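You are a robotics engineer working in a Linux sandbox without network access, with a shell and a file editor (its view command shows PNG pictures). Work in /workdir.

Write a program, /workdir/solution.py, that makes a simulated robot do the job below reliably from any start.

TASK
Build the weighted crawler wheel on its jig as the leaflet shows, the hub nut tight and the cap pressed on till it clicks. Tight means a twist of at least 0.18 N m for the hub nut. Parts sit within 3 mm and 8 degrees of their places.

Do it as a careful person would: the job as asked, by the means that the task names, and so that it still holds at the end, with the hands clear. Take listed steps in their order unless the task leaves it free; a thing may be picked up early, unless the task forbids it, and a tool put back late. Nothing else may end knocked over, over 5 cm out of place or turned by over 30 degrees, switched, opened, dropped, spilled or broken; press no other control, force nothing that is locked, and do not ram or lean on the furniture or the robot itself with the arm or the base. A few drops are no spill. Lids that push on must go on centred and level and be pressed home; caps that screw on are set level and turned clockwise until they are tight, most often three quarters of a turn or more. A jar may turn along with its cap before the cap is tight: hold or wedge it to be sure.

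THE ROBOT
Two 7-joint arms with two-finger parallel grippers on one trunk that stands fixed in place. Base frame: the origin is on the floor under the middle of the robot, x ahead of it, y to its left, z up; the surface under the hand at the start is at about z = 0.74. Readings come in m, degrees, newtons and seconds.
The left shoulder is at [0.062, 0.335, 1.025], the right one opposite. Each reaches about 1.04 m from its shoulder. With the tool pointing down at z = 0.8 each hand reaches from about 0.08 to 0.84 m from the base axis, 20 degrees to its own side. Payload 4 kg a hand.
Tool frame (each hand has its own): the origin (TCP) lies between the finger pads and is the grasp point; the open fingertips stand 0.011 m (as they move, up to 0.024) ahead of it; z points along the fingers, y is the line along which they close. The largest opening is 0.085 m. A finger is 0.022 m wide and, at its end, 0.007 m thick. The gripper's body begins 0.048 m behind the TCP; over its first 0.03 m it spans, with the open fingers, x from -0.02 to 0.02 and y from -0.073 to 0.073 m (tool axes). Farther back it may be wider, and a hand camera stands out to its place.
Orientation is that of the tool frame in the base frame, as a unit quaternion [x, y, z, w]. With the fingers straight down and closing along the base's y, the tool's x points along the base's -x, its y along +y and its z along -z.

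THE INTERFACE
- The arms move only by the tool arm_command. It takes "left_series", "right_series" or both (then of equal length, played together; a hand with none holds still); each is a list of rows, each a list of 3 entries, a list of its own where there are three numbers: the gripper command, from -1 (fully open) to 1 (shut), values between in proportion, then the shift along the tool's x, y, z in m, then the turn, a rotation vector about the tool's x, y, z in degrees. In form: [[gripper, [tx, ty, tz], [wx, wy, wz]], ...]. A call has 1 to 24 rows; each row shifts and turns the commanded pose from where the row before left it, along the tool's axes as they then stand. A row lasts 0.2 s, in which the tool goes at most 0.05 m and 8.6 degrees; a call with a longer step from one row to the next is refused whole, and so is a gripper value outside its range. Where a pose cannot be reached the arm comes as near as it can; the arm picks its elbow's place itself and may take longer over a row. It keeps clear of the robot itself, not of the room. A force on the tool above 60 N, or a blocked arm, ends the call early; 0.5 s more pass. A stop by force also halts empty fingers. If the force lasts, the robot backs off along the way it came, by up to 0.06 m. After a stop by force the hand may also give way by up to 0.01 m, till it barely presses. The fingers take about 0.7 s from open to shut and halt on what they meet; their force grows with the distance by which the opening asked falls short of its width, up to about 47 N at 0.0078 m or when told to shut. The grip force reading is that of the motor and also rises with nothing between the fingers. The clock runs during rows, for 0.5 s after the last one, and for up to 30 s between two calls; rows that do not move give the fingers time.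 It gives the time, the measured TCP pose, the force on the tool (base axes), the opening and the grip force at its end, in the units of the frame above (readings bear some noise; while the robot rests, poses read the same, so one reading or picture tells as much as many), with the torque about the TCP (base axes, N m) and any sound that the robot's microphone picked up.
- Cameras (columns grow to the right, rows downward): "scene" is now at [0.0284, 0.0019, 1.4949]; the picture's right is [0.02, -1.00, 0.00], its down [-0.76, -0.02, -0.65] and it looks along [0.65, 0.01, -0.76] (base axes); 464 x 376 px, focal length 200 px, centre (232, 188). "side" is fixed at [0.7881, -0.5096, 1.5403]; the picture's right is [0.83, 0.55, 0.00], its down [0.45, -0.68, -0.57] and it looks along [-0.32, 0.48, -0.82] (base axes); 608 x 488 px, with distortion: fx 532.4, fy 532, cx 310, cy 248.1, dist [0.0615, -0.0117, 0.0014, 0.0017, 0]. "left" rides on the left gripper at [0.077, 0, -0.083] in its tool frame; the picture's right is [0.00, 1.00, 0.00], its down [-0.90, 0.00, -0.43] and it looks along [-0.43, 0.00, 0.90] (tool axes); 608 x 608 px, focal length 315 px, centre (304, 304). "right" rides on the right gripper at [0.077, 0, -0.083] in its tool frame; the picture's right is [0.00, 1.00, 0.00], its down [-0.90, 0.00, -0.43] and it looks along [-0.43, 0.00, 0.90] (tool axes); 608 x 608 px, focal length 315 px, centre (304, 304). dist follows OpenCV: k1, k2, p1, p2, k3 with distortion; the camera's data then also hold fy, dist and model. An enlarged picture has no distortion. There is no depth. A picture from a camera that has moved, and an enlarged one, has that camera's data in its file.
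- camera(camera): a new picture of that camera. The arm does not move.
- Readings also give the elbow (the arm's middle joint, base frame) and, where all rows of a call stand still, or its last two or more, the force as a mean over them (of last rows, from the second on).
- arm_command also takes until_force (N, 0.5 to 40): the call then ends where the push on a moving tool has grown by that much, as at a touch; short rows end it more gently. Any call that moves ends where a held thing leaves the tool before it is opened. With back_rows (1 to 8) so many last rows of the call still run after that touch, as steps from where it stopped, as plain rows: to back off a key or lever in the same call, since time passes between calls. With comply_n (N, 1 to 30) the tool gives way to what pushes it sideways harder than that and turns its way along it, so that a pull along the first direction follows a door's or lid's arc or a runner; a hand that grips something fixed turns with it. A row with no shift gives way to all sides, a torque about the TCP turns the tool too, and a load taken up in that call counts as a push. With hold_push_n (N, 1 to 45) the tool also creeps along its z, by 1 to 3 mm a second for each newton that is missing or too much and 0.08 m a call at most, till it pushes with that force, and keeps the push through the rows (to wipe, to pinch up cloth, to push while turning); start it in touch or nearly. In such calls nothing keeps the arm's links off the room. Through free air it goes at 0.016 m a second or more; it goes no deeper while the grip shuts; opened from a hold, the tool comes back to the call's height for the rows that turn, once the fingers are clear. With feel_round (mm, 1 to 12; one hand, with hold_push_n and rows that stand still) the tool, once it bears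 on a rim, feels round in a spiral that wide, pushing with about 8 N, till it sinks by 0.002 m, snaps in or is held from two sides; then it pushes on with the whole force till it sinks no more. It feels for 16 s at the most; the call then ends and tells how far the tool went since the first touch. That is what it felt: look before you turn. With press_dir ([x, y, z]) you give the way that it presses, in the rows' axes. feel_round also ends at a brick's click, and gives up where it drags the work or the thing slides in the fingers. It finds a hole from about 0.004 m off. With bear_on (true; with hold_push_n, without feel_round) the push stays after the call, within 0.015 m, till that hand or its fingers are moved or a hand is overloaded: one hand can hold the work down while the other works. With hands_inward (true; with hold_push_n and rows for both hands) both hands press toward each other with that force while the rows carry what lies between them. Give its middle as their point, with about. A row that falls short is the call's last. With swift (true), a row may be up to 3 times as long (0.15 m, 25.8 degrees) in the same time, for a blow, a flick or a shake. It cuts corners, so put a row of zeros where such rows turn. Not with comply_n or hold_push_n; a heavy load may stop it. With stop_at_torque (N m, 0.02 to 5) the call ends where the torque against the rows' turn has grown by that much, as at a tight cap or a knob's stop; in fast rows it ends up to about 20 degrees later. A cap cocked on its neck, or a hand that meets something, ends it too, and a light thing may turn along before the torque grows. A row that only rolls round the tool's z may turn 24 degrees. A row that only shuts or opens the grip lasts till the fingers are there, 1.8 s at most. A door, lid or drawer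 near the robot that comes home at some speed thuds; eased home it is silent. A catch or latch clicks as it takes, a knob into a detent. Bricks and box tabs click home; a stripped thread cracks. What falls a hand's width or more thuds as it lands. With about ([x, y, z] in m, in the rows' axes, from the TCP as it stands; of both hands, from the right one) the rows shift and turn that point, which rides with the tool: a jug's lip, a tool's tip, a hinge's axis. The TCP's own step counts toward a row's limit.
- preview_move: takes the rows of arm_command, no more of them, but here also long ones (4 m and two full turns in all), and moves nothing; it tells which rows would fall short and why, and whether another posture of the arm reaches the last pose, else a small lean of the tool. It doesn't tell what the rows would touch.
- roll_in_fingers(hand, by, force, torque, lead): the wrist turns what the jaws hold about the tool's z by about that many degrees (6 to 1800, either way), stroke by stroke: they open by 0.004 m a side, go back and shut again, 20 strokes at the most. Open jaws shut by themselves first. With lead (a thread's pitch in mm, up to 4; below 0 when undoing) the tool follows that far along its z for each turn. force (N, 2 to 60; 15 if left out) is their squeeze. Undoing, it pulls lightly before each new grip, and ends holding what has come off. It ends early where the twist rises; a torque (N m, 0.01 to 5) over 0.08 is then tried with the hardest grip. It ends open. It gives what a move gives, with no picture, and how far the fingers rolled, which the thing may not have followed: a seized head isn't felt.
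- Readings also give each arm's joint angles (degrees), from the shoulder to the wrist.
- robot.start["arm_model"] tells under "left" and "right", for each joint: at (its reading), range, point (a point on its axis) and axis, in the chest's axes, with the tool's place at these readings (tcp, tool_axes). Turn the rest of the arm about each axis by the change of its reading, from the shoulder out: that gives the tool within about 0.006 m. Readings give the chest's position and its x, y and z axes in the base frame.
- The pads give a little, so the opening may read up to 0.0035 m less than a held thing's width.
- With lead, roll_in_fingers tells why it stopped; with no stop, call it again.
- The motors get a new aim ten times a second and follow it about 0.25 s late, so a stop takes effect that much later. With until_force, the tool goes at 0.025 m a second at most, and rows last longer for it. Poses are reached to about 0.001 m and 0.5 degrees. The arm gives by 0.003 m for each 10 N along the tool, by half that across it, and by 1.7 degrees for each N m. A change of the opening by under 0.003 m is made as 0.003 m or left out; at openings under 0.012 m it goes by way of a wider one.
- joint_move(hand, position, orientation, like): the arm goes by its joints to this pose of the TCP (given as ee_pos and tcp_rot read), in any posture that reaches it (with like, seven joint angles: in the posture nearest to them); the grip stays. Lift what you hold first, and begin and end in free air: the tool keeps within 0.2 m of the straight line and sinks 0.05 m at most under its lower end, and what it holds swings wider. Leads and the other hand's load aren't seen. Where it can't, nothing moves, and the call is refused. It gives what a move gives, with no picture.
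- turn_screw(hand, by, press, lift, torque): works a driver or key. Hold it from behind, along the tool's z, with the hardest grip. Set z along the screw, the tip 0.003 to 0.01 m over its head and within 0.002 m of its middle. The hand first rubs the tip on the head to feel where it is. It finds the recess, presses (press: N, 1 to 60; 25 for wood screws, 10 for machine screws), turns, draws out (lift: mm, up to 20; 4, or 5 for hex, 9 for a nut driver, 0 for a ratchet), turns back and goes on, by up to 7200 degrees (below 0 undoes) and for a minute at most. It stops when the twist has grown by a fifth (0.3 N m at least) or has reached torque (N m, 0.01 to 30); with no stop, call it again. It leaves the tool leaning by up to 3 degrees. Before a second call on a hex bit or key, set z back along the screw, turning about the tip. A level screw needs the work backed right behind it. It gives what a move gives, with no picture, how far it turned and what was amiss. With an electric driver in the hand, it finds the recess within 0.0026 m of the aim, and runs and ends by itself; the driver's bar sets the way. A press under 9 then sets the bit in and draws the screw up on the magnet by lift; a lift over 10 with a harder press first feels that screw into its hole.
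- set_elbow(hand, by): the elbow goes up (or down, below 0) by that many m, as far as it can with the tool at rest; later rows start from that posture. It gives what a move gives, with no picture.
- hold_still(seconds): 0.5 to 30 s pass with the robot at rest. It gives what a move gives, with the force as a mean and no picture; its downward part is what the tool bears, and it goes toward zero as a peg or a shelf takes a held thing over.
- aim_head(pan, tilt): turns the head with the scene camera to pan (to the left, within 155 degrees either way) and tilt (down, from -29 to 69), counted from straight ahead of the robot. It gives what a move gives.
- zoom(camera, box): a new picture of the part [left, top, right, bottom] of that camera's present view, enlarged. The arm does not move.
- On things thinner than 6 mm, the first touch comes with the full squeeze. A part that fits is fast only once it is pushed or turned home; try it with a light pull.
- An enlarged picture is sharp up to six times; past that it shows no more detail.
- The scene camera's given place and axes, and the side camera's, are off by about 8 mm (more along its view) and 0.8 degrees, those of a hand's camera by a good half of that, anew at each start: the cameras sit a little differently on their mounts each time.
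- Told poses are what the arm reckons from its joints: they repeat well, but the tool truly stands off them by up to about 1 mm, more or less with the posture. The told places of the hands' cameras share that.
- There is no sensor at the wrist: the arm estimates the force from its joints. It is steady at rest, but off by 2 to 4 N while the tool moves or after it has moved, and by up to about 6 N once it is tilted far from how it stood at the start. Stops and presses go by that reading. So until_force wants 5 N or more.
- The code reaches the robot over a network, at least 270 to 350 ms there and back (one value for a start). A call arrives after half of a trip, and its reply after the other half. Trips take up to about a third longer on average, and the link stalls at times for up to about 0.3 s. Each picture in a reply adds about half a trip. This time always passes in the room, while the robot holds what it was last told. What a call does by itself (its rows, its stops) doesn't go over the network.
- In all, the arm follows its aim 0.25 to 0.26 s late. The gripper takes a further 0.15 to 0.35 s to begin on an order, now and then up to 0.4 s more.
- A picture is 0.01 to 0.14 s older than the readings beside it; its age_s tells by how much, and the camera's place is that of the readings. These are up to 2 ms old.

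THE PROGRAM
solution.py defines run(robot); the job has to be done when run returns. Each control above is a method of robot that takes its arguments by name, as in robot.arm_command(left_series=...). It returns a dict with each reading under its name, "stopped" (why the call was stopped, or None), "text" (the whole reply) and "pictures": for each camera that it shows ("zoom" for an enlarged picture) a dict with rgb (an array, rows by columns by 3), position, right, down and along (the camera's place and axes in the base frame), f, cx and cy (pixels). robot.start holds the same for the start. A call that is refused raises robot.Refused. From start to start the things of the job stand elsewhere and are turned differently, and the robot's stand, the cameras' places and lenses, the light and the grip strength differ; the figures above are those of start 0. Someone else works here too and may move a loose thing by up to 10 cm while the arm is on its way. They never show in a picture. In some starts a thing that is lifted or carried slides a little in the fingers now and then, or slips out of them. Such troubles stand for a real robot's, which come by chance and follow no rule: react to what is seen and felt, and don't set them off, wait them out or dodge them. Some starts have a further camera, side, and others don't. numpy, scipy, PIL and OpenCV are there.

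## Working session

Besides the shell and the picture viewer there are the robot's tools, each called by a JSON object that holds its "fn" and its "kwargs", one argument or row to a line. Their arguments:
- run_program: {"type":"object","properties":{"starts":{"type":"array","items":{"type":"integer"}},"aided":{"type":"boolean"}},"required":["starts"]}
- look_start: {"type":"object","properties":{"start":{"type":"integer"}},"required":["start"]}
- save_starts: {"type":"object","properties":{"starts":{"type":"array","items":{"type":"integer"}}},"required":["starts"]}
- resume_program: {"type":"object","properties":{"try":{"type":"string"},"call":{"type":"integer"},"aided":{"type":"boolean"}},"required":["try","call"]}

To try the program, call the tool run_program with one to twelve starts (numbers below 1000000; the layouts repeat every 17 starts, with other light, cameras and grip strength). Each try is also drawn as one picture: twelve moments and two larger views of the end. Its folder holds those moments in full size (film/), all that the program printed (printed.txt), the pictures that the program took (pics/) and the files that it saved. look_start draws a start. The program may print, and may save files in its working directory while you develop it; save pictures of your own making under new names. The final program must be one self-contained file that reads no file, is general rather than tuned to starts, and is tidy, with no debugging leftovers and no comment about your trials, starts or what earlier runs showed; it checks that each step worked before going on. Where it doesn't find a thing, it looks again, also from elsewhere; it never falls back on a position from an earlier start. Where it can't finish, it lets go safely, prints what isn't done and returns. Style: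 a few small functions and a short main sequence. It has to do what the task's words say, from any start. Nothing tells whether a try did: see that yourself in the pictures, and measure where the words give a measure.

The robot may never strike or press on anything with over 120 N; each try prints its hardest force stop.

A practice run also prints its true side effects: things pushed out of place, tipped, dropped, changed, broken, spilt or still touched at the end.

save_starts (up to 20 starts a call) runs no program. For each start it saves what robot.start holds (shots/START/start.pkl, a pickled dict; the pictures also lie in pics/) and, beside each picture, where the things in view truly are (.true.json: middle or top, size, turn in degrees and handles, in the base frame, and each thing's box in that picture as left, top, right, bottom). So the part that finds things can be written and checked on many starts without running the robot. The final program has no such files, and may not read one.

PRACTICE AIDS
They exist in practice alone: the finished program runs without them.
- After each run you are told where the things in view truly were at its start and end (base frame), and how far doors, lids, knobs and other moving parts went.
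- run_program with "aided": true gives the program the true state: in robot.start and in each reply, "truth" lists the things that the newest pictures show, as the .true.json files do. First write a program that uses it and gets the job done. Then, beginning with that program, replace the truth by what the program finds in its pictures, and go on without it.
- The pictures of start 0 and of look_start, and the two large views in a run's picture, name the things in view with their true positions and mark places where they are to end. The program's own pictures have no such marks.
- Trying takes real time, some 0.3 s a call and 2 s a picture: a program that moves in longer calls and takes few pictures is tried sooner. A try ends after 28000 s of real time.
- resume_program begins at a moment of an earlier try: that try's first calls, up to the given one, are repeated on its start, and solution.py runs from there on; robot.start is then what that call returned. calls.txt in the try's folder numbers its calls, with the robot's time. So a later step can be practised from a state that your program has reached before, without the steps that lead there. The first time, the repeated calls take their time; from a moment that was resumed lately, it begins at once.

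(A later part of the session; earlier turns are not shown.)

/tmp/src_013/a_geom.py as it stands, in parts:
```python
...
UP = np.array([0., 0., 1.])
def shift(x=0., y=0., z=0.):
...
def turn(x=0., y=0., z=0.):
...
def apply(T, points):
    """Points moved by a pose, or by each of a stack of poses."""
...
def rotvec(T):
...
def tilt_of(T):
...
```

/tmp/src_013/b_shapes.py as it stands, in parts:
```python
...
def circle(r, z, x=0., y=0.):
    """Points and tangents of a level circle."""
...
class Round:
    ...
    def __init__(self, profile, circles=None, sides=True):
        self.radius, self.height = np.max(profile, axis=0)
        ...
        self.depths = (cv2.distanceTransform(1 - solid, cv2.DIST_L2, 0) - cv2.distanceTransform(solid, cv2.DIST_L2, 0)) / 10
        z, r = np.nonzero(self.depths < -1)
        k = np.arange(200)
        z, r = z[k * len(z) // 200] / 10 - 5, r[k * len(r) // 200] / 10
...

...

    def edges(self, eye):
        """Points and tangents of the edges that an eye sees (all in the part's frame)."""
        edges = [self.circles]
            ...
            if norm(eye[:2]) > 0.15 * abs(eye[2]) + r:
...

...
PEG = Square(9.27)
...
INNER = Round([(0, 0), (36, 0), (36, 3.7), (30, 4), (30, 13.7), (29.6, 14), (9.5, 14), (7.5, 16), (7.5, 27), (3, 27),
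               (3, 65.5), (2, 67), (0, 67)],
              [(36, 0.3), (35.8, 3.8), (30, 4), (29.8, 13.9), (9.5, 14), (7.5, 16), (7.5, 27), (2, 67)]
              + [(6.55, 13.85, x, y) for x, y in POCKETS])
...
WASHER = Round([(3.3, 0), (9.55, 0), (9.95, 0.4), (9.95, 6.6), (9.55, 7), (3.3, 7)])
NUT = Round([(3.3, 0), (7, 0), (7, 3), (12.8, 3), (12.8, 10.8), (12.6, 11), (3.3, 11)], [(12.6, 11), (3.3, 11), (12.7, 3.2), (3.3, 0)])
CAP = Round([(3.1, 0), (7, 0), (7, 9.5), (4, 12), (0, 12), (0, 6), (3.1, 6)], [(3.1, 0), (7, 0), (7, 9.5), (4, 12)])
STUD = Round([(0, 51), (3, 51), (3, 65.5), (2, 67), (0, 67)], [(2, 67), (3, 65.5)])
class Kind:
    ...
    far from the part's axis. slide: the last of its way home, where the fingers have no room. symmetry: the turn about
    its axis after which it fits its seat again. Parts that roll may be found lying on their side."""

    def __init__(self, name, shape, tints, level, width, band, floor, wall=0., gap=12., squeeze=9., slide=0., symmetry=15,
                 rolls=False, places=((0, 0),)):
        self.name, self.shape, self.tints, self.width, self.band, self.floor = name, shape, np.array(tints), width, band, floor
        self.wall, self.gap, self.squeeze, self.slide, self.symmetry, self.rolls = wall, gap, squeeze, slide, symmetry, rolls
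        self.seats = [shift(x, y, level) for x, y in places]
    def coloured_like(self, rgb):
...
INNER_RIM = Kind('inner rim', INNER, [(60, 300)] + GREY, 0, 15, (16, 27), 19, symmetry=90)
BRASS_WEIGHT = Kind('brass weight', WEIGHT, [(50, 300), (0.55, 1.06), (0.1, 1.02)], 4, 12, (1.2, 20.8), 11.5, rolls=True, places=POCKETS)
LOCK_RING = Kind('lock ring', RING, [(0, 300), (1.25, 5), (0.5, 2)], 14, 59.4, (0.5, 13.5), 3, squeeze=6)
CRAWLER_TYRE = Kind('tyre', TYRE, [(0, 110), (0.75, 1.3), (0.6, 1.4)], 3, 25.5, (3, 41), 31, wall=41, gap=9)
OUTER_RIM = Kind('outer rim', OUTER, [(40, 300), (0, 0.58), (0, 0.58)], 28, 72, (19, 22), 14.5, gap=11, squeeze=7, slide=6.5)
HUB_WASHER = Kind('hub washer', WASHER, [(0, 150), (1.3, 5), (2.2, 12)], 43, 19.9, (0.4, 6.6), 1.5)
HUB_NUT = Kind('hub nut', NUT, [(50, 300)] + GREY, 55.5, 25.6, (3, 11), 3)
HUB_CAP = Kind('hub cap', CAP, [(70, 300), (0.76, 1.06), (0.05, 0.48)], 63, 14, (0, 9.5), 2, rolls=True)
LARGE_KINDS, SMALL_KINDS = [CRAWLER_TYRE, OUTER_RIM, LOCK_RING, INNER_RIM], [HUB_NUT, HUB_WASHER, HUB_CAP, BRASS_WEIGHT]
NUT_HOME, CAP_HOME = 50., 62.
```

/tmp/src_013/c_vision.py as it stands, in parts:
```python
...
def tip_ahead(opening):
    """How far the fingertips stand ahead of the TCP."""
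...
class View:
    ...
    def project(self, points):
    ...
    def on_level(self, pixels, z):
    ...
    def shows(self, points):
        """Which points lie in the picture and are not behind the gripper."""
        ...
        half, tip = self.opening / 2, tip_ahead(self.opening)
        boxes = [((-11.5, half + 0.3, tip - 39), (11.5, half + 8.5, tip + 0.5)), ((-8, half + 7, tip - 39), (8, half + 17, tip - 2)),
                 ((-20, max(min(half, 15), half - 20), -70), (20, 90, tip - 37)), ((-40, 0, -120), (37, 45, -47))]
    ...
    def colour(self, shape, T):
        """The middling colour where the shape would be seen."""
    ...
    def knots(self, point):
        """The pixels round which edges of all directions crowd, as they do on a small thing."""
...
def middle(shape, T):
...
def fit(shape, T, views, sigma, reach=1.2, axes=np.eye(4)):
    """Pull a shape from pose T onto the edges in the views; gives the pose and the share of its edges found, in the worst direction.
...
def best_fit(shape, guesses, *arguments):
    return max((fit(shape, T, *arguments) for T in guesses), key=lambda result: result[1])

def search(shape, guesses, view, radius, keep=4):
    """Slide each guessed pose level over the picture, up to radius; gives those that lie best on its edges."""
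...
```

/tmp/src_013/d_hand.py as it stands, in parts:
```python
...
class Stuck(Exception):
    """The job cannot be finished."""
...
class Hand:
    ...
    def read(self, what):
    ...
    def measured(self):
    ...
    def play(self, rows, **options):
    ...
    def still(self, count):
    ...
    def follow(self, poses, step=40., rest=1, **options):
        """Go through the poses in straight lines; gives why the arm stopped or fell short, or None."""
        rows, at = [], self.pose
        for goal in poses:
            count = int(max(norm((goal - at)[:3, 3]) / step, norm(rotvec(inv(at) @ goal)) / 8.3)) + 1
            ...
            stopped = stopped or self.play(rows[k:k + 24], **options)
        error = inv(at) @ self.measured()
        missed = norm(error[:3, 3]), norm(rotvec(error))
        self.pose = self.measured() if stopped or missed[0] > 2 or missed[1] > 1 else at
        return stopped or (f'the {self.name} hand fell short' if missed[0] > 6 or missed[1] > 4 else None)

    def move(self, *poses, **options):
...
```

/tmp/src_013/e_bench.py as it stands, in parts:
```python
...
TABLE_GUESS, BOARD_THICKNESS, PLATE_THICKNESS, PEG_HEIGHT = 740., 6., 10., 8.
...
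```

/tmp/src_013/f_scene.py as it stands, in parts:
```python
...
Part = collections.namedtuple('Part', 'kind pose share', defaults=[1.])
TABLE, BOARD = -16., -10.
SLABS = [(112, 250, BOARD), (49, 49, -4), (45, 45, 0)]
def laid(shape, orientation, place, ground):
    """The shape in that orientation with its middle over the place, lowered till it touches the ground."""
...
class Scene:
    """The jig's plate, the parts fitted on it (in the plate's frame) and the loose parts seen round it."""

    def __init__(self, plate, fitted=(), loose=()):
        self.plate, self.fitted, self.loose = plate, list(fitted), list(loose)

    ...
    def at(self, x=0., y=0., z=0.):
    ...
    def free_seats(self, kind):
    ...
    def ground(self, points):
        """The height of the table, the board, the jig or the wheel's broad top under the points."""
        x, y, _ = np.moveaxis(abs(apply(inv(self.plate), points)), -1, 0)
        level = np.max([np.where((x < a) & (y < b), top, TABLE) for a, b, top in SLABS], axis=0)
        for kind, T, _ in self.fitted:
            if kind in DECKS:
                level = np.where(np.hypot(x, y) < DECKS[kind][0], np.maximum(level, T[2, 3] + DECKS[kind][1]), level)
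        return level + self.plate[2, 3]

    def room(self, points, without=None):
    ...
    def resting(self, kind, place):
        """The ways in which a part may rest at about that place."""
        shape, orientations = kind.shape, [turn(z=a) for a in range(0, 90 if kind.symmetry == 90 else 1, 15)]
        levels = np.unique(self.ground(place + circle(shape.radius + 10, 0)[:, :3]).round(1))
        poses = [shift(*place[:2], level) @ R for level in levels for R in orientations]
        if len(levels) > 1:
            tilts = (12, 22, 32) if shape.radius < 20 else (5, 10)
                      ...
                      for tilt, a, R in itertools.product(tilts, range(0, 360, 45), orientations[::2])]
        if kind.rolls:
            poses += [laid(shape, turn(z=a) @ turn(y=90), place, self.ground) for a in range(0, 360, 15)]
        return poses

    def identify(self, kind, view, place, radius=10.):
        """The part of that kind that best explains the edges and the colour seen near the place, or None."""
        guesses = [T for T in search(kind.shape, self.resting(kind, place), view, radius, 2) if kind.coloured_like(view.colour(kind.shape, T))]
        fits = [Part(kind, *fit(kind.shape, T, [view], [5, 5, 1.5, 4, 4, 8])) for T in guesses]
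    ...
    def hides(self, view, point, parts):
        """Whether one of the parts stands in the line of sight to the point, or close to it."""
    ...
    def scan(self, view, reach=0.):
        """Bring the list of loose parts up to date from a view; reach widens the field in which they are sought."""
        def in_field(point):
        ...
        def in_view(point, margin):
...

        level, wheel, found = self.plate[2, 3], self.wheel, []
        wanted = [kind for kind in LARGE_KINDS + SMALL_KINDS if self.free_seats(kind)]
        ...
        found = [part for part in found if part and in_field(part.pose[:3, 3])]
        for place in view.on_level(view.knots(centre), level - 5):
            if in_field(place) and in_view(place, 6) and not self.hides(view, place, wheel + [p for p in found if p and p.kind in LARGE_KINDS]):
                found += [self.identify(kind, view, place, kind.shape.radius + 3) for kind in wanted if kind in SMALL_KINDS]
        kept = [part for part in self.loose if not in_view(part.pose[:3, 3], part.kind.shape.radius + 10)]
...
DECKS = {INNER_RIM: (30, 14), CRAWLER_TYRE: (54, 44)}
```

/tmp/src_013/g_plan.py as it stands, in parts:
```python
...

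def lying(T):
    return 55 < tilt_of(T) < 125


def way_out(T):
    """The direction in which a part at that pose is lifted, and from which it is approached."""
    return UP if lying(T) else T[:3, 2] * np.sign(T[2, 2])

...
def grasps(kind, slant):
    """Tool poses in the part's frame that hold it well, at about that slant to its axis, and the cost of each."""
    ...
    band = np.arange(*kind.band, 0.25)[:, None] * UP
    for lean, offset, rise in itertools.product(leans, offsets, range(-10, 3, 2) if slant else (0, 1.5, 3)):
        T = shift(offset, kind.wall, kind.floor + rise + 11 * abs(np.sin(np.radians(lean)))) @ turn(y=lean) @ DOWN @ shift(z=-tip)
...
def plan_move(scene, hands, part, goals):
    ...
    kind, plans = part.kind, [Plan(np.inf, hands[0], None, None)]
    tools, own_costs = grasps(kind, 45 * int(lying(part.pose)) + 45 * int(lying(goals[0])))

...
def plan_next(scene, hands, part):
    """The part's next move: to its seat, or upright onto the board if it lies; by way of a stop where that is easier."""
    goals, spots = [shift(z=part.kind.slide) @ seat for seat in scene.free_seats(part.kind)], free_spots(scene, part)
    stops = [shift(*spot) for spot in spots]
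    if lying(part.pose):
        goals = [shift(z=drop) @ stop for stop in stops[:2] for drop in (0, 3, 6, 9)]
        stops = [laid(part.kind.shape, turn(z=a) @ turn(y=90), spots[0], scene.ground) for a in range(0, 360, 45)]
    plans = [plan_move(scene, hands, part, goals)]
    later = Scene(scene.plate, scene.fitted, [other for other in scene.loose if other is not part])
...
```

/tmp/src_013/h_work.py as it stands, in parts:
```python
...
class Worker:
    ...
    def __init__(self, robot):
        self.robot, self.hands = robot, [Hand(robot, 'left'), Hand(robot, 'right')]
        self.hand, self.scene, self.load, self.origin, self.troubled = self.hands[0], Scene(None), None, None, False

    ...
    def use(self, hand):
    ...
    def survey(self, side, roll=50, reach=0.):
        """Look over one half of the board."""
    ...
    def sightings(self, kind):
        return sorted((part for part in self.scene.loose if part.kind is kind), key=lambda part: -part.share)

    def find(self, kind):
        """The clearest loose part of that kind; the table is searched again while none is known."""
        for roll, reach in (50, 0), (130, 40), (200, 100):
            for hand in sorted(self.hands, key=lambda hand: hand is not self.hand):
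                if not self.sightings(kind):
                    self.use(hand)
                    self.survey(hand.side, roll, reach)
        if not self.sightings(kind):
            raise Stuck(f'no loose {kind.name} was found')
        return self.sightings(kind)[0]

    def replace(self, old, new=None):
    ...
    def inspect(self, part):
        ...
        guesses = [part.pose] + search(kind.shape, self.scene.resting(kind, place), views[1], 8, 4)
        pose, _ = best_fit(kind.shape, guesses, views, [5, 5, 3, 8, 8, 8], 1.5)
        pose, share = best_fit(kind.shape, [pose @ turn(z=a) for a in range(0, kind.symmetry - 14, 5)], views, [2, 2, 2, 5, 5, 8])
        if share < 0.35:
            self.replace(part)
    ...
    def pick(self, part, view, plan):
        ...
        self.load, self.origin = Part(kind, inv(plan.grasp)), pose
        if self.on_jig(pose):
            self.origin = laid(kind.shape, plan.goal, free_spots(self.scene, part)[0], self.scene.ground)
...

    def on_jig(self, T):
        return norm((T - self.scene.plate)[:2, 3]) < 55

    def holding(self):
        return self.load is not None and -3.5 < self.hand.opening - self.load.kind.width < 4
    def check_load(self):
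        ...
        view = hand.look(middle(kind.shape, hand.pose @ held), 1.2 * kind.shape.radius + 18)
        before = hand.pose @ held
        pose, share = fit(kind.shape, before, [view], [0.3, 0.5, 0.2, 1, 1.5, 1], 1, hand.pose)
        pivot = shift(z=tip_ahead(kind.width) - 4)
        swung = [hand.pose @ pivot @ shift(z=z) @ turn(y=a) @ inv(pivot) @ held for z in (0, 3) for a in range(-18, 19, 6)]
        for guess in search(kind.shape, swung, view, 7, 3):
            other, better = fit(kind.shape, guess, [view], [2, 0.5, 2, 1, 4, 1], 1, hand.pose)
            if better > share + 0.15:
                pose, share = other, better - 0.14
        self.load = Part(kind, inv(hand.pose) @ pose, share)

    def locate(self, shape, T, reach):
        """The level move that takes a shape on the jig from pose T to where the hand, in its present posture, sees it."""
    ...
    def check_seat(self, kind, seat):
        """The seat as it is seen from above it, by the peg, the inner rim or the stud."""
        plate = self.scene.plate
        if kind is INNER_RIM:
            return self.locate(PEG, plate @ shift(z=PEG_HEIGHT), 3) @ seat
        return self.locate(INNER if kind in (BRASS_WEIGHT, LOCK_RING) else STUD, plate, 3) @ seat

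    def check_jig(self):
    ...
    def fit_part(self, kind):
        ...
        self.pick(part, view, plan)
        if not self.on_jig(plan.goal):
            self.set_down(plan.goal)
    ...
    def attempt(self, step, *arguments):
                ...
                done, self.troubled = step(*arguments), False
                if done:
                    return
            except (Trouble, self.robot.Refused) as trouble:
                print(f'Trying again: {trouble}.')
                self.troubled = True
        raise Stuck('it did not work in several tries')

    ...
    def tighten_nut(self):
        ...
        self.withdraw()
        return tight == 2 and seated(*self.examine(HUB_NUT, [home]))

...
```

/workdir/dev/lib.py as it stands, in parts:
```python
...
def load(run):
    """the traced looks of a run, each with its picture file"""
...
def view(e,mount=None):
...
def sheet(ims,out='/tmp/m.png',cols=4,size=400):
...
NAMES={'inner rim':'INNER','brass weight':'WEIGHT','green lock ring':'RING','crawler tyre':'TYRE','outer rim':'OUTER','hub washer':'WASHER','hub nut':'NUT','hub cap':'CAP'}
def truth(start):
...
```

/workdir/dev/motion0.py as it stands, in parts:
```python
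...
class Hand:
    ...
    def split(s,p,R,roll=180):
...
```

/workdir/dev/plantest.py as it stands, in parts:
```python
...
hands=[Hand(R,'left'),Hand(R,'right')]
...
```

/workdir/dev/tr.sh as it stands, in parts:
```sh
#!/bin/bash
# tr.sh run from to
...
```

```bash
cd /workdir && dev/tr.sh 013_start29 92 98 170; cat > /tmp/t13.py <<'E'
exec(open('/workdir/dev/lib.py').read())
d=load('013_start40'); L=d['log']
for e in L[146:152]: print(e['i'],e['hand'],e['radius'],e['point'],e['opening'])
e=L[147]; v=view(e); sc=Scene(e['plate'],[Part(k,s) for k in LARGE_KINDS+SMALL_KINDS if k is not HUB_CAP for s in k.seats])
X=np.array([650,-69.5,752]); print(v.project(X))
level=sc.plate[2,3]; centre=v.on_level(v.size/2,level+BOARD)
for place in v.on_level(v.knots(centre),level-5):
    if norm(place-X)<40:
        print(place, sc.hides(v,place,sc.wheel))
        for T in search(CAP,sc.resting(HUB_CAP,place),v,10,4): print('  ',middle(CAP,T),tilt_of(T),v.colour(CAP,T),HUB_CAP.coloured_like(v.colour(CAP,T)),fit(CAP,T,[v],[5,5,1.5,4,4,8])[1])
sheet([v.rgb],cols=1,size=608)
E
python3 /tmp/t13.py
```

```text
 fit#80 best_fit WEIGHT v[36, 37] share 0.04 at [648.47 124.82 752.18] tilt 90.2 d [ 0.1 -0.2 0.27] r [-0.17 -0.17 -0.17]
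 fit#81 best_fit WEIGHT v[36, 37] share 0.82 at [647.46 124.21 756.4 ] tilt 0.1 d [-0. 0. -0.01] r [ 0. 0. -0.1]
PICK brass weight left t=219 cost 1.5 lean 0/0/0 held [ 0. 0. 36.] stretch 627/578 roll 49/203 goal [19. -0. 4.]
 [l t=222] grip 24.0 F [2.3 0.9 1.4] p [655. 115.8 860.4] w 24.0
 fit#82 pick WEIGHT v[37, 38] share 0.00 at [647.42 124.3 756.25] tilt 0.1 d [-0.04 0.09 -0.15] r [ 0.01 -0.12 0. ]
!! TROUBLE the brass weight is not where it was
 [l t=229] grip 30.0 F [ 1.5 -0.6 1.1] p [647. 124.3 840.9] w 30.1
146 right 26.4 [650.29 -69.65 790.72] 14.0
147 left 125 [650.29 -69.65 760.72] 85.3
148 left None None 85.3
149 left 83.19999999999999 [615.99  55.7  794.8 ] 85.3
150 left 26.4 [615.99  55.7  824.8 ] 85.3
151 left 26.4 [615.99  55.7  824.8 ] 85.3
[308.04 300.69]
[653.02 -64.86 750.8 ] False
   [651.34 -69.34 751.8 ] 0.0 [257. 256. 143.] False 0.8434648764204264
   [649.06 -69.06 752.8 ] 89.99999999999999 [256.  245.5  88. ] True 0.22642642983676262
   [649.6  -68.03 752.8 ] 89.99999999999999 [257. 256. 144.] False 0.2954645877985496
   [652.7 -69.4 752.8] 89.99999999999999 [257. 256. 135.] False 0.1602957660153826
```

View /tmp/m.png

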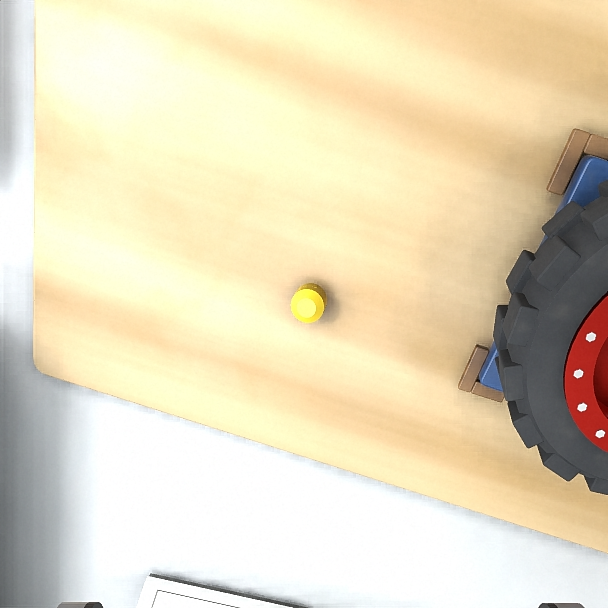

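```bash
cd /workdir && cat > /tmp/t14.py <<'E'
exec(open('/workdir/dev/lib.py').read())
K={k.shape:k for k in LARGE_KINDS+SMALL_KINDS}; out={}
for run in sorted(glob.glob('/workdir/runs/01[013]_*')):
    run=os.path.basename(run)
    try: d=load(run)
    except Exception as e: continue
    seen=set()
    for f in d['fits']:
        if f['who'] in('inspect','best_fit','examine') and len(f['views'])==2 and f['share']>0.55:
            for i in f['views']:
                if i in seen: continue
                seen.add(i); sh=globals()[f['shape']]; c=view(d['log'][i]).colour(sh,f['pose'])
                out.setdefault(sh,[]).append(np.r_[c[0],c[1:]/c[0]])
for sh,v in out.items():
    v=np.array(v); print('%-13s'%K[sh].name,len(v),'min',v.min(0),'max',v.max(0),K[sh].tints.tolist())
E
python3 /tmp/t14.py
```

```text
inner rim     102 min [108.     0.87   0.77] max [225.5    1.04   1.08] [[60.0, 300.0], [0.85, 1.2], [0.7, 1.3]]
brass weight  426 min [84.    0.59  0.23] max [257.     1.     0.92] [[50.0, 300.0], [0.55, 1.06], [0.1, 1.02]]
lock ring     36 min [46.    1.85  0.96] max [95.    2.41  1.38] [[0.0, 300.0], [1.25, 5.0], [0.5, 2.0]]
tyre          34 min [39.    0.91  0.8 ] max [83.    1.04  1.07] [[0.0, 110.0], [0.75, 1.3], [0.6, 1.4]]
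outer rim     36 min [87.    0.15  0.09] max [256.     0.37   0.33] [[40.0, 300.0], [0.0, 0.58], [0.0, 0.58]]
hub washer    34 min [20.    1.54  1.9 ] max [134.5    2.4    4.74] [[0.0, 150.0], [1.3, 5.0], [2.2, 12.0]]
hub nut       64 min [88.    0.96  0.91] max [248.     1.04   1.09] [[50.0, 300.0], [0.85, 1.2], [0.7, 1.3]]
hub cap       58 min [164.     0.82   0.17] max [257.    1.    0.5] [[70.0, 300.0], [0.76, 1.06], [0.05, 0.48]]
```

```bash
cd /workdir && grep -n "left the tool\|slipped" runs/0*/trace.txt | grep -v TROUBLE | cut -c1-200; n=$(grep -n "left the tool" runs/011_start34/trace.txt | head -1 | cut -d: -f1); dev/tr.sh 011_start34 $((n-10)) $((n+1)) 170
```

```text
runs/010_start33/trace.txt:148:     [l t=556]  stopped in row 6 (left hand): the held thing left the tool; the commanded pose is now the measured one  F [-1.2 -0.5 -1.5] p [595.9 104.  854.2] w 2.8
runs/010_start34/trace.txt:34:     [r t=250]  stopped in row 6 (right hand): the held thing left the tool; the commanded pose is now the measured one  F [-1.7  0.2 -0.6] p [522.2 -55.  817.5] w 6.6
runs/010_start34/trace.txt:162:     [r t=608]  stopped in row 5 (right hand): the held thing left the tool; the commanded pose is now the measured one  F [ 1.3 -1.5  0.8] p [ 667.2 -156.5  859.5] w 2.
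runs/011_start34/trace.txt:281:     [l t=1212]  stopped in row 3 (left hand): the held thing left the tool; the commanded pose is now the measured one  F [ 1.2 -1.5 -0.4] p [617.  -44.5 866.5] w 5.6
runs/013_start37/trace.txt:281:     [r t=591]  stopped in row 4 (right hand): the held thing left the tool  F [1.  2.5 1.3] p [702.2 -17.3 823.1] w 10.8
runs/013_start37/trace.txt:323:     [l t=698]  stopped in row 4 (left hand): the held thing left the tool  F [-1.6  0.7  0.1] p [568.9  36.1 840.1] w 16.4
 fit#107 examine NUT v[166, 167] share 0.85 at [615.74 -44.88 811.45] tilt 0.2 d [ 0.06 -0.17 0.11] r [-0.15 -0.07 0. ]
 fit#108 inspect CAP v[169, 170] share 0.95 at [ 582.06 -121.92 753.52] tilt 0.2 d [-0.06 -0.95 1.32] r [-0.22 -0.04 -0.01]
PICK hub cap left t=1193 cost 3.7 lean 0/0/0 held [ 0. -0. 29.48] stretch 694/685 roll 131/49 goal [ 0. 0. 63.]
 [l t=1196] grip 26.0 F [-0.9 0.1 0.3] p [ 581.6 -129.5 848.8] w 25.9
 fit#109 pick CAP v[170, 171] share 0.95 at [ 582.2 -121.95 753.38] tilt 0.4 d [ 0.14 -0.03 -0.14] r [-0.2 -0.11 0. ]
 [l t=1202] uf12 F [-2.1 0.2 0.2] p [ 581.9 -122.1 777.4] w 25.9
 [l t=1204] grip 5.0 F [-1.6 0.4 2.3] p [ 581.4 -121.9 777.7] w 14.0
 fit#110 check_load CAP v[172] share 0.75 at [615.44 -44.73 863.99] tilt 0.5 d [0.55 0.09 0.24] r [ 0.35 0.2 -0. ]
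 LOAD [0.55 0.09 0.24] [ 0.35 0.2 -0. ] true-est [ 0.49 -0.14 1.99]
 fit#111 locate STUD v[173] share 0.79 at [616.58 -44.38 815.24] tilt 0.0 d [-0.02 0. -0. ] r [-0. 0. -0.]
 [l t=1212] row 3 : the held thing left the tool F [ 1.2 -1.5 -0.4] p [617. -44.5 866.5] w 5.6
!! TROUBLE row 3 : the held thing left the tool; the commanded pose is now the measured one
```

```bash
cd /workdir && python3 - <<'E'
exec(open('/workdir/dev/lib.py').read())
d=load('013_start40'); print(d['log'][20]['truth'][:3])
for n in range(17):
    print(n,[(NAMES[t['name']],t.get('tilt')) for t in truth(n) if t.get('tilt',0)>3])
E
```

```text
[{'name': 'inner rim', 'centre': [0.522, 0.168, 0.779], 'size': [0.072, 0.072, 0.067], 'yaw': 110.0, 'tilt': 0, 'foot_top_z': [0.746, 0.813]}, {'name': 'brass weight', 'centre': [0.643, -0.044, 0.757], 'size': [0.012, 0.012, 0.022], 'yaw': -109.0, 'tilt': 0, 'foot_top_z': [0.746, 0.768]}, {'name': 'brass weight', 'centre': [0.749, 0.13, 0.751], 'size': [0.012, 0.012, 0.022], 'yaw': 81.0, 'tilt': 0, 'foot_top_z': [0.74, 0.762]}]
0 [('INNER', 7), ('WEIGHT', 90)]
1 [('WASHER', 23)]
2 []
3 [('RING', 8), ('WASHER', 27)]
4 [('WASHER', 22), ('NUT', 25)]
5 [('INNER', 6), ('WASHER', 31)]
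6 [('RING', 7), ('NUT', 10), ('CAP', 90)]
7 [('OUTER', 10)]
8 [('OUTER', 9)]
9 [('INNER', 6), ('NUT', 8)]
10 [('OUTER', 11)]
11 []
12 [('INNER', 6), ('RING', 7)]
13 [('INNER', 8), ('RING', 8)]
14 [('INNER', 7), ('WASHER', 27), ('NUT', 9)]
15 [('RING', 9)]
16 []
```

```bash
cd /workdir && python3 - <<'E'
def sub(path, old, new):
    s=open(path).read()
    assert s.count(old)==1, (path, old, s.count(old))
    open(path,'w').write(s.replace(old,new))
p='src/d_hand.py'
sub(p,'''        error = inv(at) @ self.measured()
        missed = norm(error[:3, 3]), norm(rotvec(error))
        self.pose = self.measured() if stopped or missed[0] > 2 or missed[1] > 1 else at
        return stopped or (f'the {self.name} hand fell short' if missed[0] > 6 or missed[1] > 4 else None)
''','''        if self.miss(at) > 2 and not stopped and not options:
            self.play(self.still(2))
        self.pose = self.measured() if stopped or self.miss(at) > 2 and not options else at
        return stopped or (f'the {self.name} hand fell short' if self.miss(at) > 6 else None)

    def miss(self, goal):
        """How far the tool is from the goal; a degree counts as one and a half millimetres."""
        error = inv(goal) @ self.measured()
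        return max(norm(error[:3, 3]), 1.5 * norm(rotvec(error)))
''')
sub(p,'''gives why the arm stopped or fell short, or None."""''','''gives why the arm stopped or fell short, or None.

        The rows count from the commanded pose, which a stop or the end of the arm's reach sets back; lag and touch do not."""''')

p='src/c_vision.py'
sub(p,"half + 0.3, tip - 39)","half - 0.7, tip - 39)")
sub(p,'''    return max((fit(shape, T, *arguments) for T in guesses), key=lambda result: result[1])''','''    """Fit from each of the guessed poses, and once more from the best result."""
    pose, _ = max((fit(shape, T, *arguments) for T in guesses), key=lambda result: result[1])
    return fit(shape, pose, *arguments)''')

p='src/b_shapes.py'
sub(p,'''        z, r = np.nonzero(self.depths < -1)
''','''        self.tops = np.where(solid.any(0), 74.9 - solid[::-1].argmax(0) / 10, -np.inf)
        z, r = np.nonzero(self.depths < -1)
''')
sub(p,'''    def edges(self, eye):
        """Points and tangents of the edges that an eye''','''    def top(self, points):
        """The part's height over points of its frame."""
        return self.tops[np.minimum(10 * np.hypot(points[..., 0], points[..., 1]), 599).astype(int)]

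    def edges(self, eye):
        """Points and tangents of the edges that an eye''')
sub(p,"[(12.6, 11), (3.3, 11), (12.7, 3.2), (3.3, 0)])","[(12.6, 11), (3.3, 11), (12.7, 3.2), (7, 0), (3.3, 0)])")
sub(p,'''its axis after which it fits its seat again. Parts that roll may be found lying on their side."""''','''its axis after which it fits its seat again. tumbles: the tilts at which it may lie after a fall."""''')
sub(p,"rolls=False, places","tumbles=(), places")
sub(p,"self.symmetry, self.rolls = wall, gap, squeeze, slide, symmetry, rolls","self.symmetry, self.tumbles = wall, gap, squeeze, slide, symmetry, tumbles")
sub(p,"11.5, rolls=True, places","11.5, tumbles=[90], places")
sub(p,"[(0, 110), (0.75, 1.3)","[(0, 130), (0.75, 1.3)")
sub(p,"[(0, 150), (1.3, 5), (2.2, 12)], 43, 19.9, (0.4, 6.6), 1.5)","[(0, 190), (1.2, 5), (1.5, 12)], 43, 19.9, (0.4, 6.6), 1.5, tumbles=[90])")
sub(p,"25.6, (3, 11), 3)","25.6, (3, 11), 3, tumbles=[90, 180])")
sub(p,"(0.05, 0.48)], 63, 14, (0, 9.5), 2, rolls=True)","(0.05, 0.8)], 63, 14, (0, 9.5), 2, tumbles=[90, 180])")

p='src/f_scene.py'
s=open(p).read(); open(p,'w').write(s[:s.index('\n\nDECKS = ')])
sub(p,'''    """The jig's plate, the parts fitted on it (in the plate's frame) and the loose parts seen round it."""
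''','''    """The jig's plate, the parts fitted on it (in the plate's frame) and the loose parts seen round it.

    After a mishap, loose parts are sought on the wheel too."""
''')
sub(p,"self.plate, self.fitted, self.loose = plate, list(fitted), list(loose)","self.plate, self.fitted, self.loose, self.mishap = plate, list(fitted), list(loose), False")
sub(p,'''        """The height of the table, the board, the jig or the wheel's broad top under the points."""
        x, y, _ = np.moveaxis(abs(apply(inv(self.plate), points)), -1, 0)
        level = np.max([np.where((x < a) & (y < b), top, TABLE) for a, b, top in SLABS], axis=0)
        for kind, T, _ in self.fitted:
            if kind in DECKS:
                level = np.where(np.hypot(x, y) < DECKS[kind][0], np.maximum(level, T[2, 3] + DECKS[kind][1]), level)
        return level + self.plate[2, 3]
''','''        """The height of the table, the board, the jig or the wheel under the points."""
        p = apply(inv(self.plate), points)
        levels = [np.where((abs(p[..., 0]) < a) & (abs(p[..., 1]) < b), top, TABLE) for a, b, top in SLABS]
        levels += [T[2, 3] + kind.shape.top(p - T[:3, 3]) for kind, T, _ in self.fitted]
        return np.max(levels, axis=0) + self.plate[2, 3]

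    def landing(self, view, pixels):
        """Where the rays through the pixels come down to the height of a small part's middle."""
        points = np.array([view.on_level(pixels, self.plate[2, 3] + z) for z in np.arange(70, TABLE, -2)])
        return points[np.argmax(points[..., 2] < self.ground(points) + 7, axis=0), np.arange(len(pixels))]

    def on_jig(self, point):
        return norm((point - self.at())[:2]) < 60
''')
sub(p,'''        levels = np.unique(self.ground(place + circle(shape.radius + 10, 0)[:, :3]).round(1))
        poses = [shift(*place[:2], level) @ R for level in levels for R in orientations]
''','''        around = place + np.vstack([circle(r, 0)[:, :3] for r in (shape.radius + 10, shape.radius / 2)])
        levels = self.plate[2, 3] + 2 * np.unique(np.round((self.ground(around) - self.plate[2, 3]) / 2))
        tumbled = [turn(z=a) @ turn(y=tilt) for tilt in kind.tumbles for a in range(0, 360 if tilt == 90 else 1, 15)]
        poses = [laid(shape, R, place, lambda _: level) for level in levels for R in orientations + tumbled[24:]]
''')
sub(p,'''        if kind.rolls:
            poses += [laid(shape, turn(z=a) @ turn(y=90), place, self.ground) for a in range(0, 360, 15)]
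        return poses
''','''        return poses + [laid(shape, R, place, lambda _: self.ground(place)) for R in tumbled[:24]]
''')
sub(p,"view, radius, 2) if kind","view, radius, 3) if kind")
sub(p,'''        for place in view.on_level(view.knots(centre), level - 5):
            if in_field(place) and in_view(place, 6) and not self.hides(view, place, wheel + [p for p in found if p and p.kind in LARGE_KINDS]):
''','''        covers = found + ([] if self.mishap else self.wheel)
        for place in self.landing(view, view.knots(centre)):
            if in_field(place) and in_view(place, 6) and not self.hides(view, place - 8 * UP, covers):
''')
sub(p,"level, wheel, found = self.plate[2, 3], self.wheel, []","level, found = self.plate[2, 3], []")

p='src/g_plan.py'
sub(p,'''def lying(T):
    return 55 < tilt_of(T) < 125
''','''def attitude(T):
    """0 for a part that stands, 90 for one that lies on its side, 180 for one that is upside down."""
    return 90 * int(tilt_of(T) > 55) + 90 * int(tilt_of(T) > 125)
''')
sub(p,"return UP if lying(T) else","return UP if attitude(T) == 90 else")
sub(p,"range(-10, 3, 2) if slant","range(-12, 3, 2) if slant")
sub(p,"grasps(kind, 45 * int(lying(part.pose)) + 45 * int(lying(goals[0])))","grasps(kind, (attitude(part.pose) + attitude(goals[0])) // 2)")
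sub(p,'''to its seat, or upright onto the board if it lies; by way of a stop where that is easier."""''','''to its seat, or a quarter turn nearer to upright; by way of a stop where that is easier."""''')
sub(p,'''    if lying(part.pose):
        goals = [shift(z=drop) @ stop for stop in stops[:2] for drop in (0, 3, 6, 9)]
        stops = [laid(part.kind.shape, turn(z=a) @ turn(y=90), spots[0], scene.ground) for a in range(0, 360, 45)]
''','''    lying = [laid(part.kind.shape, turn(z=a) @ turn(y=90), spots[0], scene.ground) for a in range(0, 360, 45)]
    if attitude(part.pose) == 90:
        goals, stops = [shift(z=drop) @ stop for stop in stops[:2] for drop in (0, 3, 6, 9)], lying
    elif attitude(part.pose) == 180:
        goals, stops = lying, []
''')

p='src/h_work.py'
sub(p,'''        before = hand.pose @ held
        pose, share = fit(kind.shape, before, [view], [0.3, 0.5, 0.2, 1, 1.5, 1], 1, hand.pose)
        pivot = shift(z=tip_ahead(kind.width) - 4)
        swung = [hand.pose @ pivot @ shift(z=z) @ turn(y=a) @ inv(pivot) @ held for z in (0, 3) for a in range(-18, 19, 6)]
        for guess in search(kind.shape, swung, view, 7, 3):
            other, better = fit(kind.shape, guess, [view], [2, 0.5, 2, 1, 4, 1], 1, hand.pose)
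            if better > share + 0.15:
                pose, share = other, better - 0.14
        self.load = Part(kind, inv(hand.pose) @ pose, share)
''','''        pivot = shift(z=tip_ahead(kind.width) - 4)
        swung = [hand.pose @ pivot @ shift(z=z) @ turn(y=a) @ inv(pivot) @ held for z in (0, 4) for a in range(-18, 19, 6)]
        pose, share = fit(kind.shape, hand.pose @ held, [view], [0.5, 0.5, 0.5, 1, 1.5, 1], 1, hand.pose)
        slid, better = best_fit(kind.shape, search(kind.shape, swung, view, 8, 3), [view], [2, 0.5, 2, 1, 4, 1], 1, hand.pose)
        self.load = Part(kind, inv(hand.pose) @ (slid if better > max(share + 0.12, 0.45) else pose))
''')
sub(p,'''by the peg, the inner rim or the stud."""
        plate = self.scene.plate
        if kind is INNER_RIM:
            return self.locate(PEG, plate @ shift(z=PEG_HEIGHT), 3) @ seat
        return self.locate(INNER if kind in (BRASS_WEIGHT, LOCK_RING) else STUD, plate, 3) @ seat
''','''by the clearest thing that is in line with it."""
        shape, level = {INNER_RIM: (PEG, PEG_HEIGHT), BRASS_WEIGHT: (INNER, 0), LOCK_RING: (INNER, 0), HUB_CAP: (NUT, NUT_HOME)}.get(kind, (STUD, 0))
        return self.locate(shape, self.scene.plate @ shift(z=level), 3) @ seat
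''')
sub(p,'''        return tight == 2 and seated''','''        self.scene.fitted[-1] = Part(HUB_NUT, shift(z=NUT_HOME))
        return tight == 2 and seated''')
sub(p,'''    def on_jig(self, T):
        return norm((T - self.scene.plate)[:2, 3]) < 55

''','')
sub(p,"if self.on_jig(pose):","if self.scene.on_jig(pose[:3, 3]):")
sub(p,"if not self.on_jig(plan.goal):","if not self.scene.on_jig(plan.goal[:3, 3]):")
sub(p,'''        """The clearest loose part of that kind; the table is searched again while none is known."""
        for roll, reach in (50, 0), (130, 40), (200, 100):
            for hand in sorted(self.hands, key=lambda hand: hand is not self.hand):
                if not self.sightings(kind):
                    self.use(hand)
                    self.survey(hand.side, roll, reach)
        if not self.sightings(kind):
            raise Stuck(f'no loose {kind.name} was found')
        return self.sightings(kind)[0]
''','''        """A loose part of that kind: one that is in the way, or else the clearest. While one is missing, it is searched for."""
        for roll, reach in (50, 0), (130, 40), (200, 100):
            for hand in sorted(self.hands, key=lambda hand: hand is not self.hand):
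                if len(self.sightings(kind)) < len(self.scene.free_seats(kind)):
                    self.use(hand)
                    self.survey(hand.side, roll, reach)
                    self.scene.mishap = True
        if not self.sightings(kind):
            raise Stuck(f'no loose {kind.name} was found')
        return max(self.sightings(kind), key=lambda part: part.share + self.scene.on_jig(part.pose[:3, 3]))
''')
sub(p,'''        return sorted((part for part in self.scene.loose if part.kind is kind), key=lambda part: -part.share)''','''        return [part for part in self.scene.loose if part.kind is kind]''')
sub(p,"self.hand, self.scene, self.load, self.origin, self.troubled = self.hands[0], Scene(None), None, None, False","self.hand, self.scene, self.load, self.origin, self.troubled = self.hands[0], Scene(None), None, None, False")
sub(p,'''                if done:
                    return
''','''                if done:
                    self.scene.mishap = False
                    return
''')
sub(p,'''                self.troubled = True
''','''                self.troubled = self.scene.mishap = True
''')
sub(p,'''        pose, _ = best_fit(kind.shape, guesses, views, [5, 5, 3, 8, 8, 8], 1.5)
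        pose, share = best_fit(kind.shape, [pose @ turn(z=a) for a in range(0, kind.symmetry - 14, 5)], views, [2, 2, 2, 5, 5, 8])
''','''        pose, share = best_fit(kind.shape, guesses, views, [5, 5, 3, 8, 8, 8], 1.5)
        if kind.symmetry == 90:
            pose, share = best_fit(kind.shape, [pose @ turn(z=a) for a in range(0, 90, 5)], views, [2, 2, 2, 5, 5, 8])
''')
E
sed -i 's/lying(part.pose)/attitude(part.pose)/' dev/plantest.py
(python3 /tmp/t3.py runs/007_start1[4789] runs/007_start2[01] > /tmp/a.txt 2>&1 & python3 /tmp/t3.py runs/007_start2[2-7] > /tmp/b.txt 2>&1; wait; cat /tmp/a.txt /tmp/b.txt | grep -v "false: $")
```

```text
14 IN0.51 WE0.81 WE0.61 WE0.65 WE0.67 RI0.71 TY0.91 OU0.80 WA0.57 NU0.70 CA0.82 21s
17 IN0.62 WE0.59 WE0.52(tilt 31/90) WE0.63 WE0.64 RI0.74 TY0.93 OU0.78 WA0.57(tilt 12/0) NU0.74 CA0.73 17s
18 IN0.79 WE0.53(tilt 12/0) WE0.74 WE0.51 WE0.55 RI0.72 TY0.91 OU0.89 WA0.63 NU0.66 CA0.75 16s
19 IN0.81 WE0.54 WE0.60 WE0.93 WE0.45 RI0.63 TY0.90 OU0.81 WA0.55 NU0.53 CA0.81 16s
20 IN0.55 WE0.59 WE0.59 WE0.72 WE0.71 RI0.74 TY0.85 OU0.89 WA0.65 NU0.66(tilt 20/0) CA0.75 18s
21 IN0.65 WE0.62 WE0.82 WE0.79 WE0.78 RI0.68 TY0.86 OU0.86 WA0.61 NU0.81 CA0.81 19s
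22 IN0.54 WE0.66 WE0.72 WE0.71 WE0.71 RI0.75 TY0.96 OU0.86 WA0.63 NU0.70 CA0.85 17s
23 IN0.61 WE0.59 WE0.63 WE0.64 WE0.59 RI0.74 TY0.91 OU0.78 WA0.57 NU0.56 CA0.46 20s
24 IN0.82 WE0.52 WE0.77 WE0.62 WE0.68 RI0.73 TY0.92 OU0.90 WA0.67 NU0.67 CA0.83 15s
25 IN0.78 WE0.62 WE0.61 WE0.71 WE0.62 RI0.71 TY0.91 OU0.85 WA0.56(tilt 12/0) NU0.66 CA0.66 21s
26 IN0.59 WE0.67 WE0.79 WE0.83 WE0.73 RI0.72 TY0.88 OU0.84 WA0.59(tilt 10/0) NU0.54 CA0.78 18s
27 IN0.64 WE0.61 WE0.62 WE0.80 WE0.66 RI0.71 TY0.90 OU0.88 WA0.56 NU0.68 CA0.72 24s
```

```bash
cd /workdir && python3 - <<'E'
def sub(path, old, new):
    s=open(path).read()
    assert s.count(old)==1, (path, old, s.count(old))
    open(path,'w').write(s.replace(old,new))
p='src/f_scene.py'
sub(p,"orientations + tumbled[24:]]","orientations + tumbled]")
sub(p,"return poses + [laid(shape, R, place, lambda _: self.ground(place)) for R in tumbled[:24]]","return poses")
E
cat > /tmp/t15.py <<'E'
exec(open('/workdir/dev/lib.py').read())
import time
K={k.shape:k for k in LARGE_KINDS+SMALL_KINDS}
def fitted_at(d,i):
    """parts fitted before view i, from the examine fits"""
    out=[]
    for f in d['fits']:
        if f['who']=='examine' and f['views'][-1]<i and f['share']>0.3:
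            k=K[globals()[f['shape']]]; plate=d['log'][f['views'][-1]]['plate']; p=inv(plate)@f['pose']
            seat=min(k.seats,key=lambda s:norm((s-p)[:2,3]))
            if k is HUB_NUT and p[2,3]<52: out=[q for q in out if q.kind is not k]; seat=shift(z=50)
            if not any(q.kind is k and norm((q.pose-seat)[:2,3])<5 for q in out): out.append(Part(k,seat))
    return out
if __name__=='__main__':
  for run in sys.argv[1:]:
    run=os.path.basename(run); d=load(run); L=d['log']
    for e in L:
        if e['radius'] in (120,125,160) and e['i']>27:
            sc=Scene(e['plate'],fitted_at(d,e['i'])); v=view(e)
            if not sc.fitted or not v.shows(sc.at(z=20)[None])[0]: continue
            sc.mishap=True; t0=time.time(); sc.scan(v,100)
            print(run,e['i'],len(sc.fitted),'%.0fs'%(time.time()-t0),[(p.kind.name,(p.pose[:3,3]-sc.at()).round().tolist(),round(tilt_of(p.pose)),round(p.share,2)) for p in sc.loose if sc.on_jig(p.pose[:3,3])])
E
(python3 /tmp/t15.py runs/013_start28 runs/013_start29 runs/013_start35 > /tmp/a.txt 2>&1 & python3 /tmp/t15.py runs/013_start3[67] runs/013_start40 > /tmp/b.txt 2>&1; wait; cat /tmp/a.txt /tmp/b.txt | cut -c1-250)
```

```text
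013_start28 46 1 6s []
013_start28 64 3 8s [('hub cap', [44.0, -38.0, -3.0], 84, np.float64(0.5))]
013_start28 73 4 7s []
013_start29 35 1 8s [('hub cap', [45.0, -37.0, 3.0], 90, np.float64(0.35))]
013_start29 43 1 8s [('hub cap', [45.0, -38.0, -3.0], 90, np.float64(0.37))]
013_start29 61 3 4s []
013_start29 108 8 11s []
013_start29 117 9 7s []
013_start29 137 10 2s []
013_start35 107 9 7s []
013_start36 44 2 3s []
013_start36 120 8 5s []
013_start36 129 9 7s []
013_start37 47 2 7s []
013_start37 65 4 6s []
013_start37 110 8 12s []
013_start37 113 8 8s []
013_start37 123 9 3s []
013_start37 134 9 5s []
013_start37 135 9 6s []
013_start37 138 9 4s []
013_start37 139 9 2s []
013_start40 44 2 5s []
013_start40 103 8 9s []
013_start40 107 8 6s []
013_start40 108 8 10s []
013_start40 117 9 4s []
013_start40 142 10 2s []
013_start40 155 10 3s []
013_start40 159 10 2s []
```

```bash
cd /workdir && sed -i 's|c\[1:\]/c\[0\]|c[1:]/c[:2]|' /tmp/t14.py && python3 /tmp/t14.py | cut -c1-75; cat > /tmp/t16.py <<'E'
exec(open('/tmp/t15.py').read().split("if __name__")[0])
for run,i in (('013_start28',64),('013_start29',35),('013_start29',43)):
    d=load(run); e=d['log'][i]; sc=Scene(e['plate'],fitted_at(d,i)); v=view(e); sc.scan(v,100)
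    for p in sc.loose:
        if sc.on_jig(p.pose[:3,3]): c=v.colour(p.kind.shape,p.pose); print(run,p.kind.name,p.share,c,c[1:]/c[:2])
E
python3 /tmp/t16.py
cat > /tmp/t17.py <<'E'
exec(open('/tmp/t15.py').read().split("if __name__")[0])
for run in sorted(glob.glob('/workdir/runs/013_*'))+['011_start31','011_start34']:
    run=os.path.basename(run); d=load(run); L=d['log']; seen=set(); out=[]
    for n,f in enumerate(d['fits']):
        if f['who']=='pick' and f['shape'] in sys.argv[1:]:
            g=d['fits'][n-1]; sh=globals()[f['shape']]; k=K[sh]; vs=[view(L[i]) for i in g['views']]; sc=Scene(L[g['views'][0]]['plate'])
            place=middle(sh,g['pose']); R=sc.resting(k,place); r=[]
            for att in (0,90,180):
                G=[T for T in R if attitude(T)==att]
                if G: p,s=best_fit(sh,search(sh,G,vs[1],8,3),vs,[5,5,3,8,8,8],1.5); r.append('%d:%.2f'%(tilt_of(p),s))
            p,s=best_fit(sh,search(sh,R,vs[1],8,4),vs,[5,5,3,8,8,8],1.5)
            out.append('%s(%d) %s -> %d:%.2f'%(f['shape'],tilt_of(g['pose']),' '.join(r),tilt_of(p),s))
    print(run,' | '.join(out))
E
python3 /tmp/t17.py NUT CAP WASHER
```

```text
inner rim     102 min [108.     0.87   0.88] max [226.     1.04   1.04] [[6
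brass weight  426 min [84.    0.59  0.38] max [257.     1.     0.92] [[50.0
lock ring     36 min [46.    1.85  0.49] max [95.    2.41  0.64] [[0.0, 300
tyre          34 min [39.    0.91  0.87] max [83.    1.04  1.04] [[0.0, 130
outer rim     36 min [87.    0.15  0.6 ] max [256.     0.37   0.9 ] [[40.0,
hub washer    34 min [20.    1.54  1.24] max [134.5   2.4   2. ] [[0.0, 190
hub nut       64 min [88.    0.96  0.94] max [248.     1.04   1.05] [[50.0,
hub cap       58 min [164.     0.81   0.2 ] max [257.     1.     0.55] [[70
013_start28 hub cap 0.5041737946144329 [174. 147. 110.] [0.84 0.75]
013_start29 hub cap 0.3464098003687741 [186.  164.  125.5] [0.88 0.77]
013_start29 hub cap 0.367876604473473 [165. 145. 111.] [0.88 0.77]
013_start28 WASHER(1) 1:0.88 89:0.16 -> 1:0.88 | NUT(0) 0:0.87 92:0.09 179:0.51 -> 0:0.87 | CAP(0) 0:0.95 89:0.18 179:0.64 -> 0:0.95
013_start29 WASHER(0) 0:0.65 85:0.05 -> 0:0.65 | NUT(0) 0:0.86 89:0.08 175:0.12 -> 0:0.86 | CAP(0) 0:0.89 87:0.15 179:0.60 -> 0:0.89
013_start35 WASHER(23) 23:0.74 89:0.20 -> 23:0.74 | NUT(0) 0:0.81 93:0.05 179:0.47 -> 0:0.81 | CAP(0) 0:0.94 85:0.19 179:0.63 -> 0:0.94
013_start36 WASHER(0) 0:0.74 86:0.04 -> 0:0.74 | NUT(0) 0:0.84 88:0.09 174:0.23 -> 0:0.84 | CAP(0) 0:0.89 89:0.20 179:0.68 -> 0:0.89
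013_start37 WASHER(26) 26:0.81 88:0.12 -> 26:0.81 | WASHER(0) 0:0.87 90:0.12 -> 0:0.87 | NUT(0) 0:0.76 90:0.11 178:0.48 -> 0:0.76 | NUT(0) 0:0.83 89:0.08 179:0.47 -> 0:0.83 | CAP(0) 0:0.94 86:0.25 179:0.74 -> 0:0.94
013_start40 WASHER(0) 0:0.90 89:0.09 -> 0:0.90 | NUT(9) 9:0.74 90:0.07 172:0.33 -> 9:0.74 | CAP(89) 1:0.31 90:0.50 174:0.23 -> 90:0.50 | CAP(89) 2:0.21 89:0.71 178:0.14 -> 89:0.71 | CAP(0) 0:0.95 90:0.22 179:0.64 -> 0:0.95 | CAP(0) 0:0.94 91:0.19 179:0.62 -> 0:0.94
011_start31 WASHER(26) 26:0.67 90:0.16 -> 26:0.67 | NUT(9) 9:0.79 86:0.04 170:0.42 -> 9:0.79 | CAP(0) 0:0.94 89:0.17 179:0.65 -> 0:0.94
011_start34 WASHER(0) 0:0.87 90:0.06 -> 0:0.87 | NUT(0) 0:0.90 88:0.11 179:0.50 -> 0:0.90 | CAP(0) 0:0.95 89:0.24 179:0.68 -> 0:0.95
```

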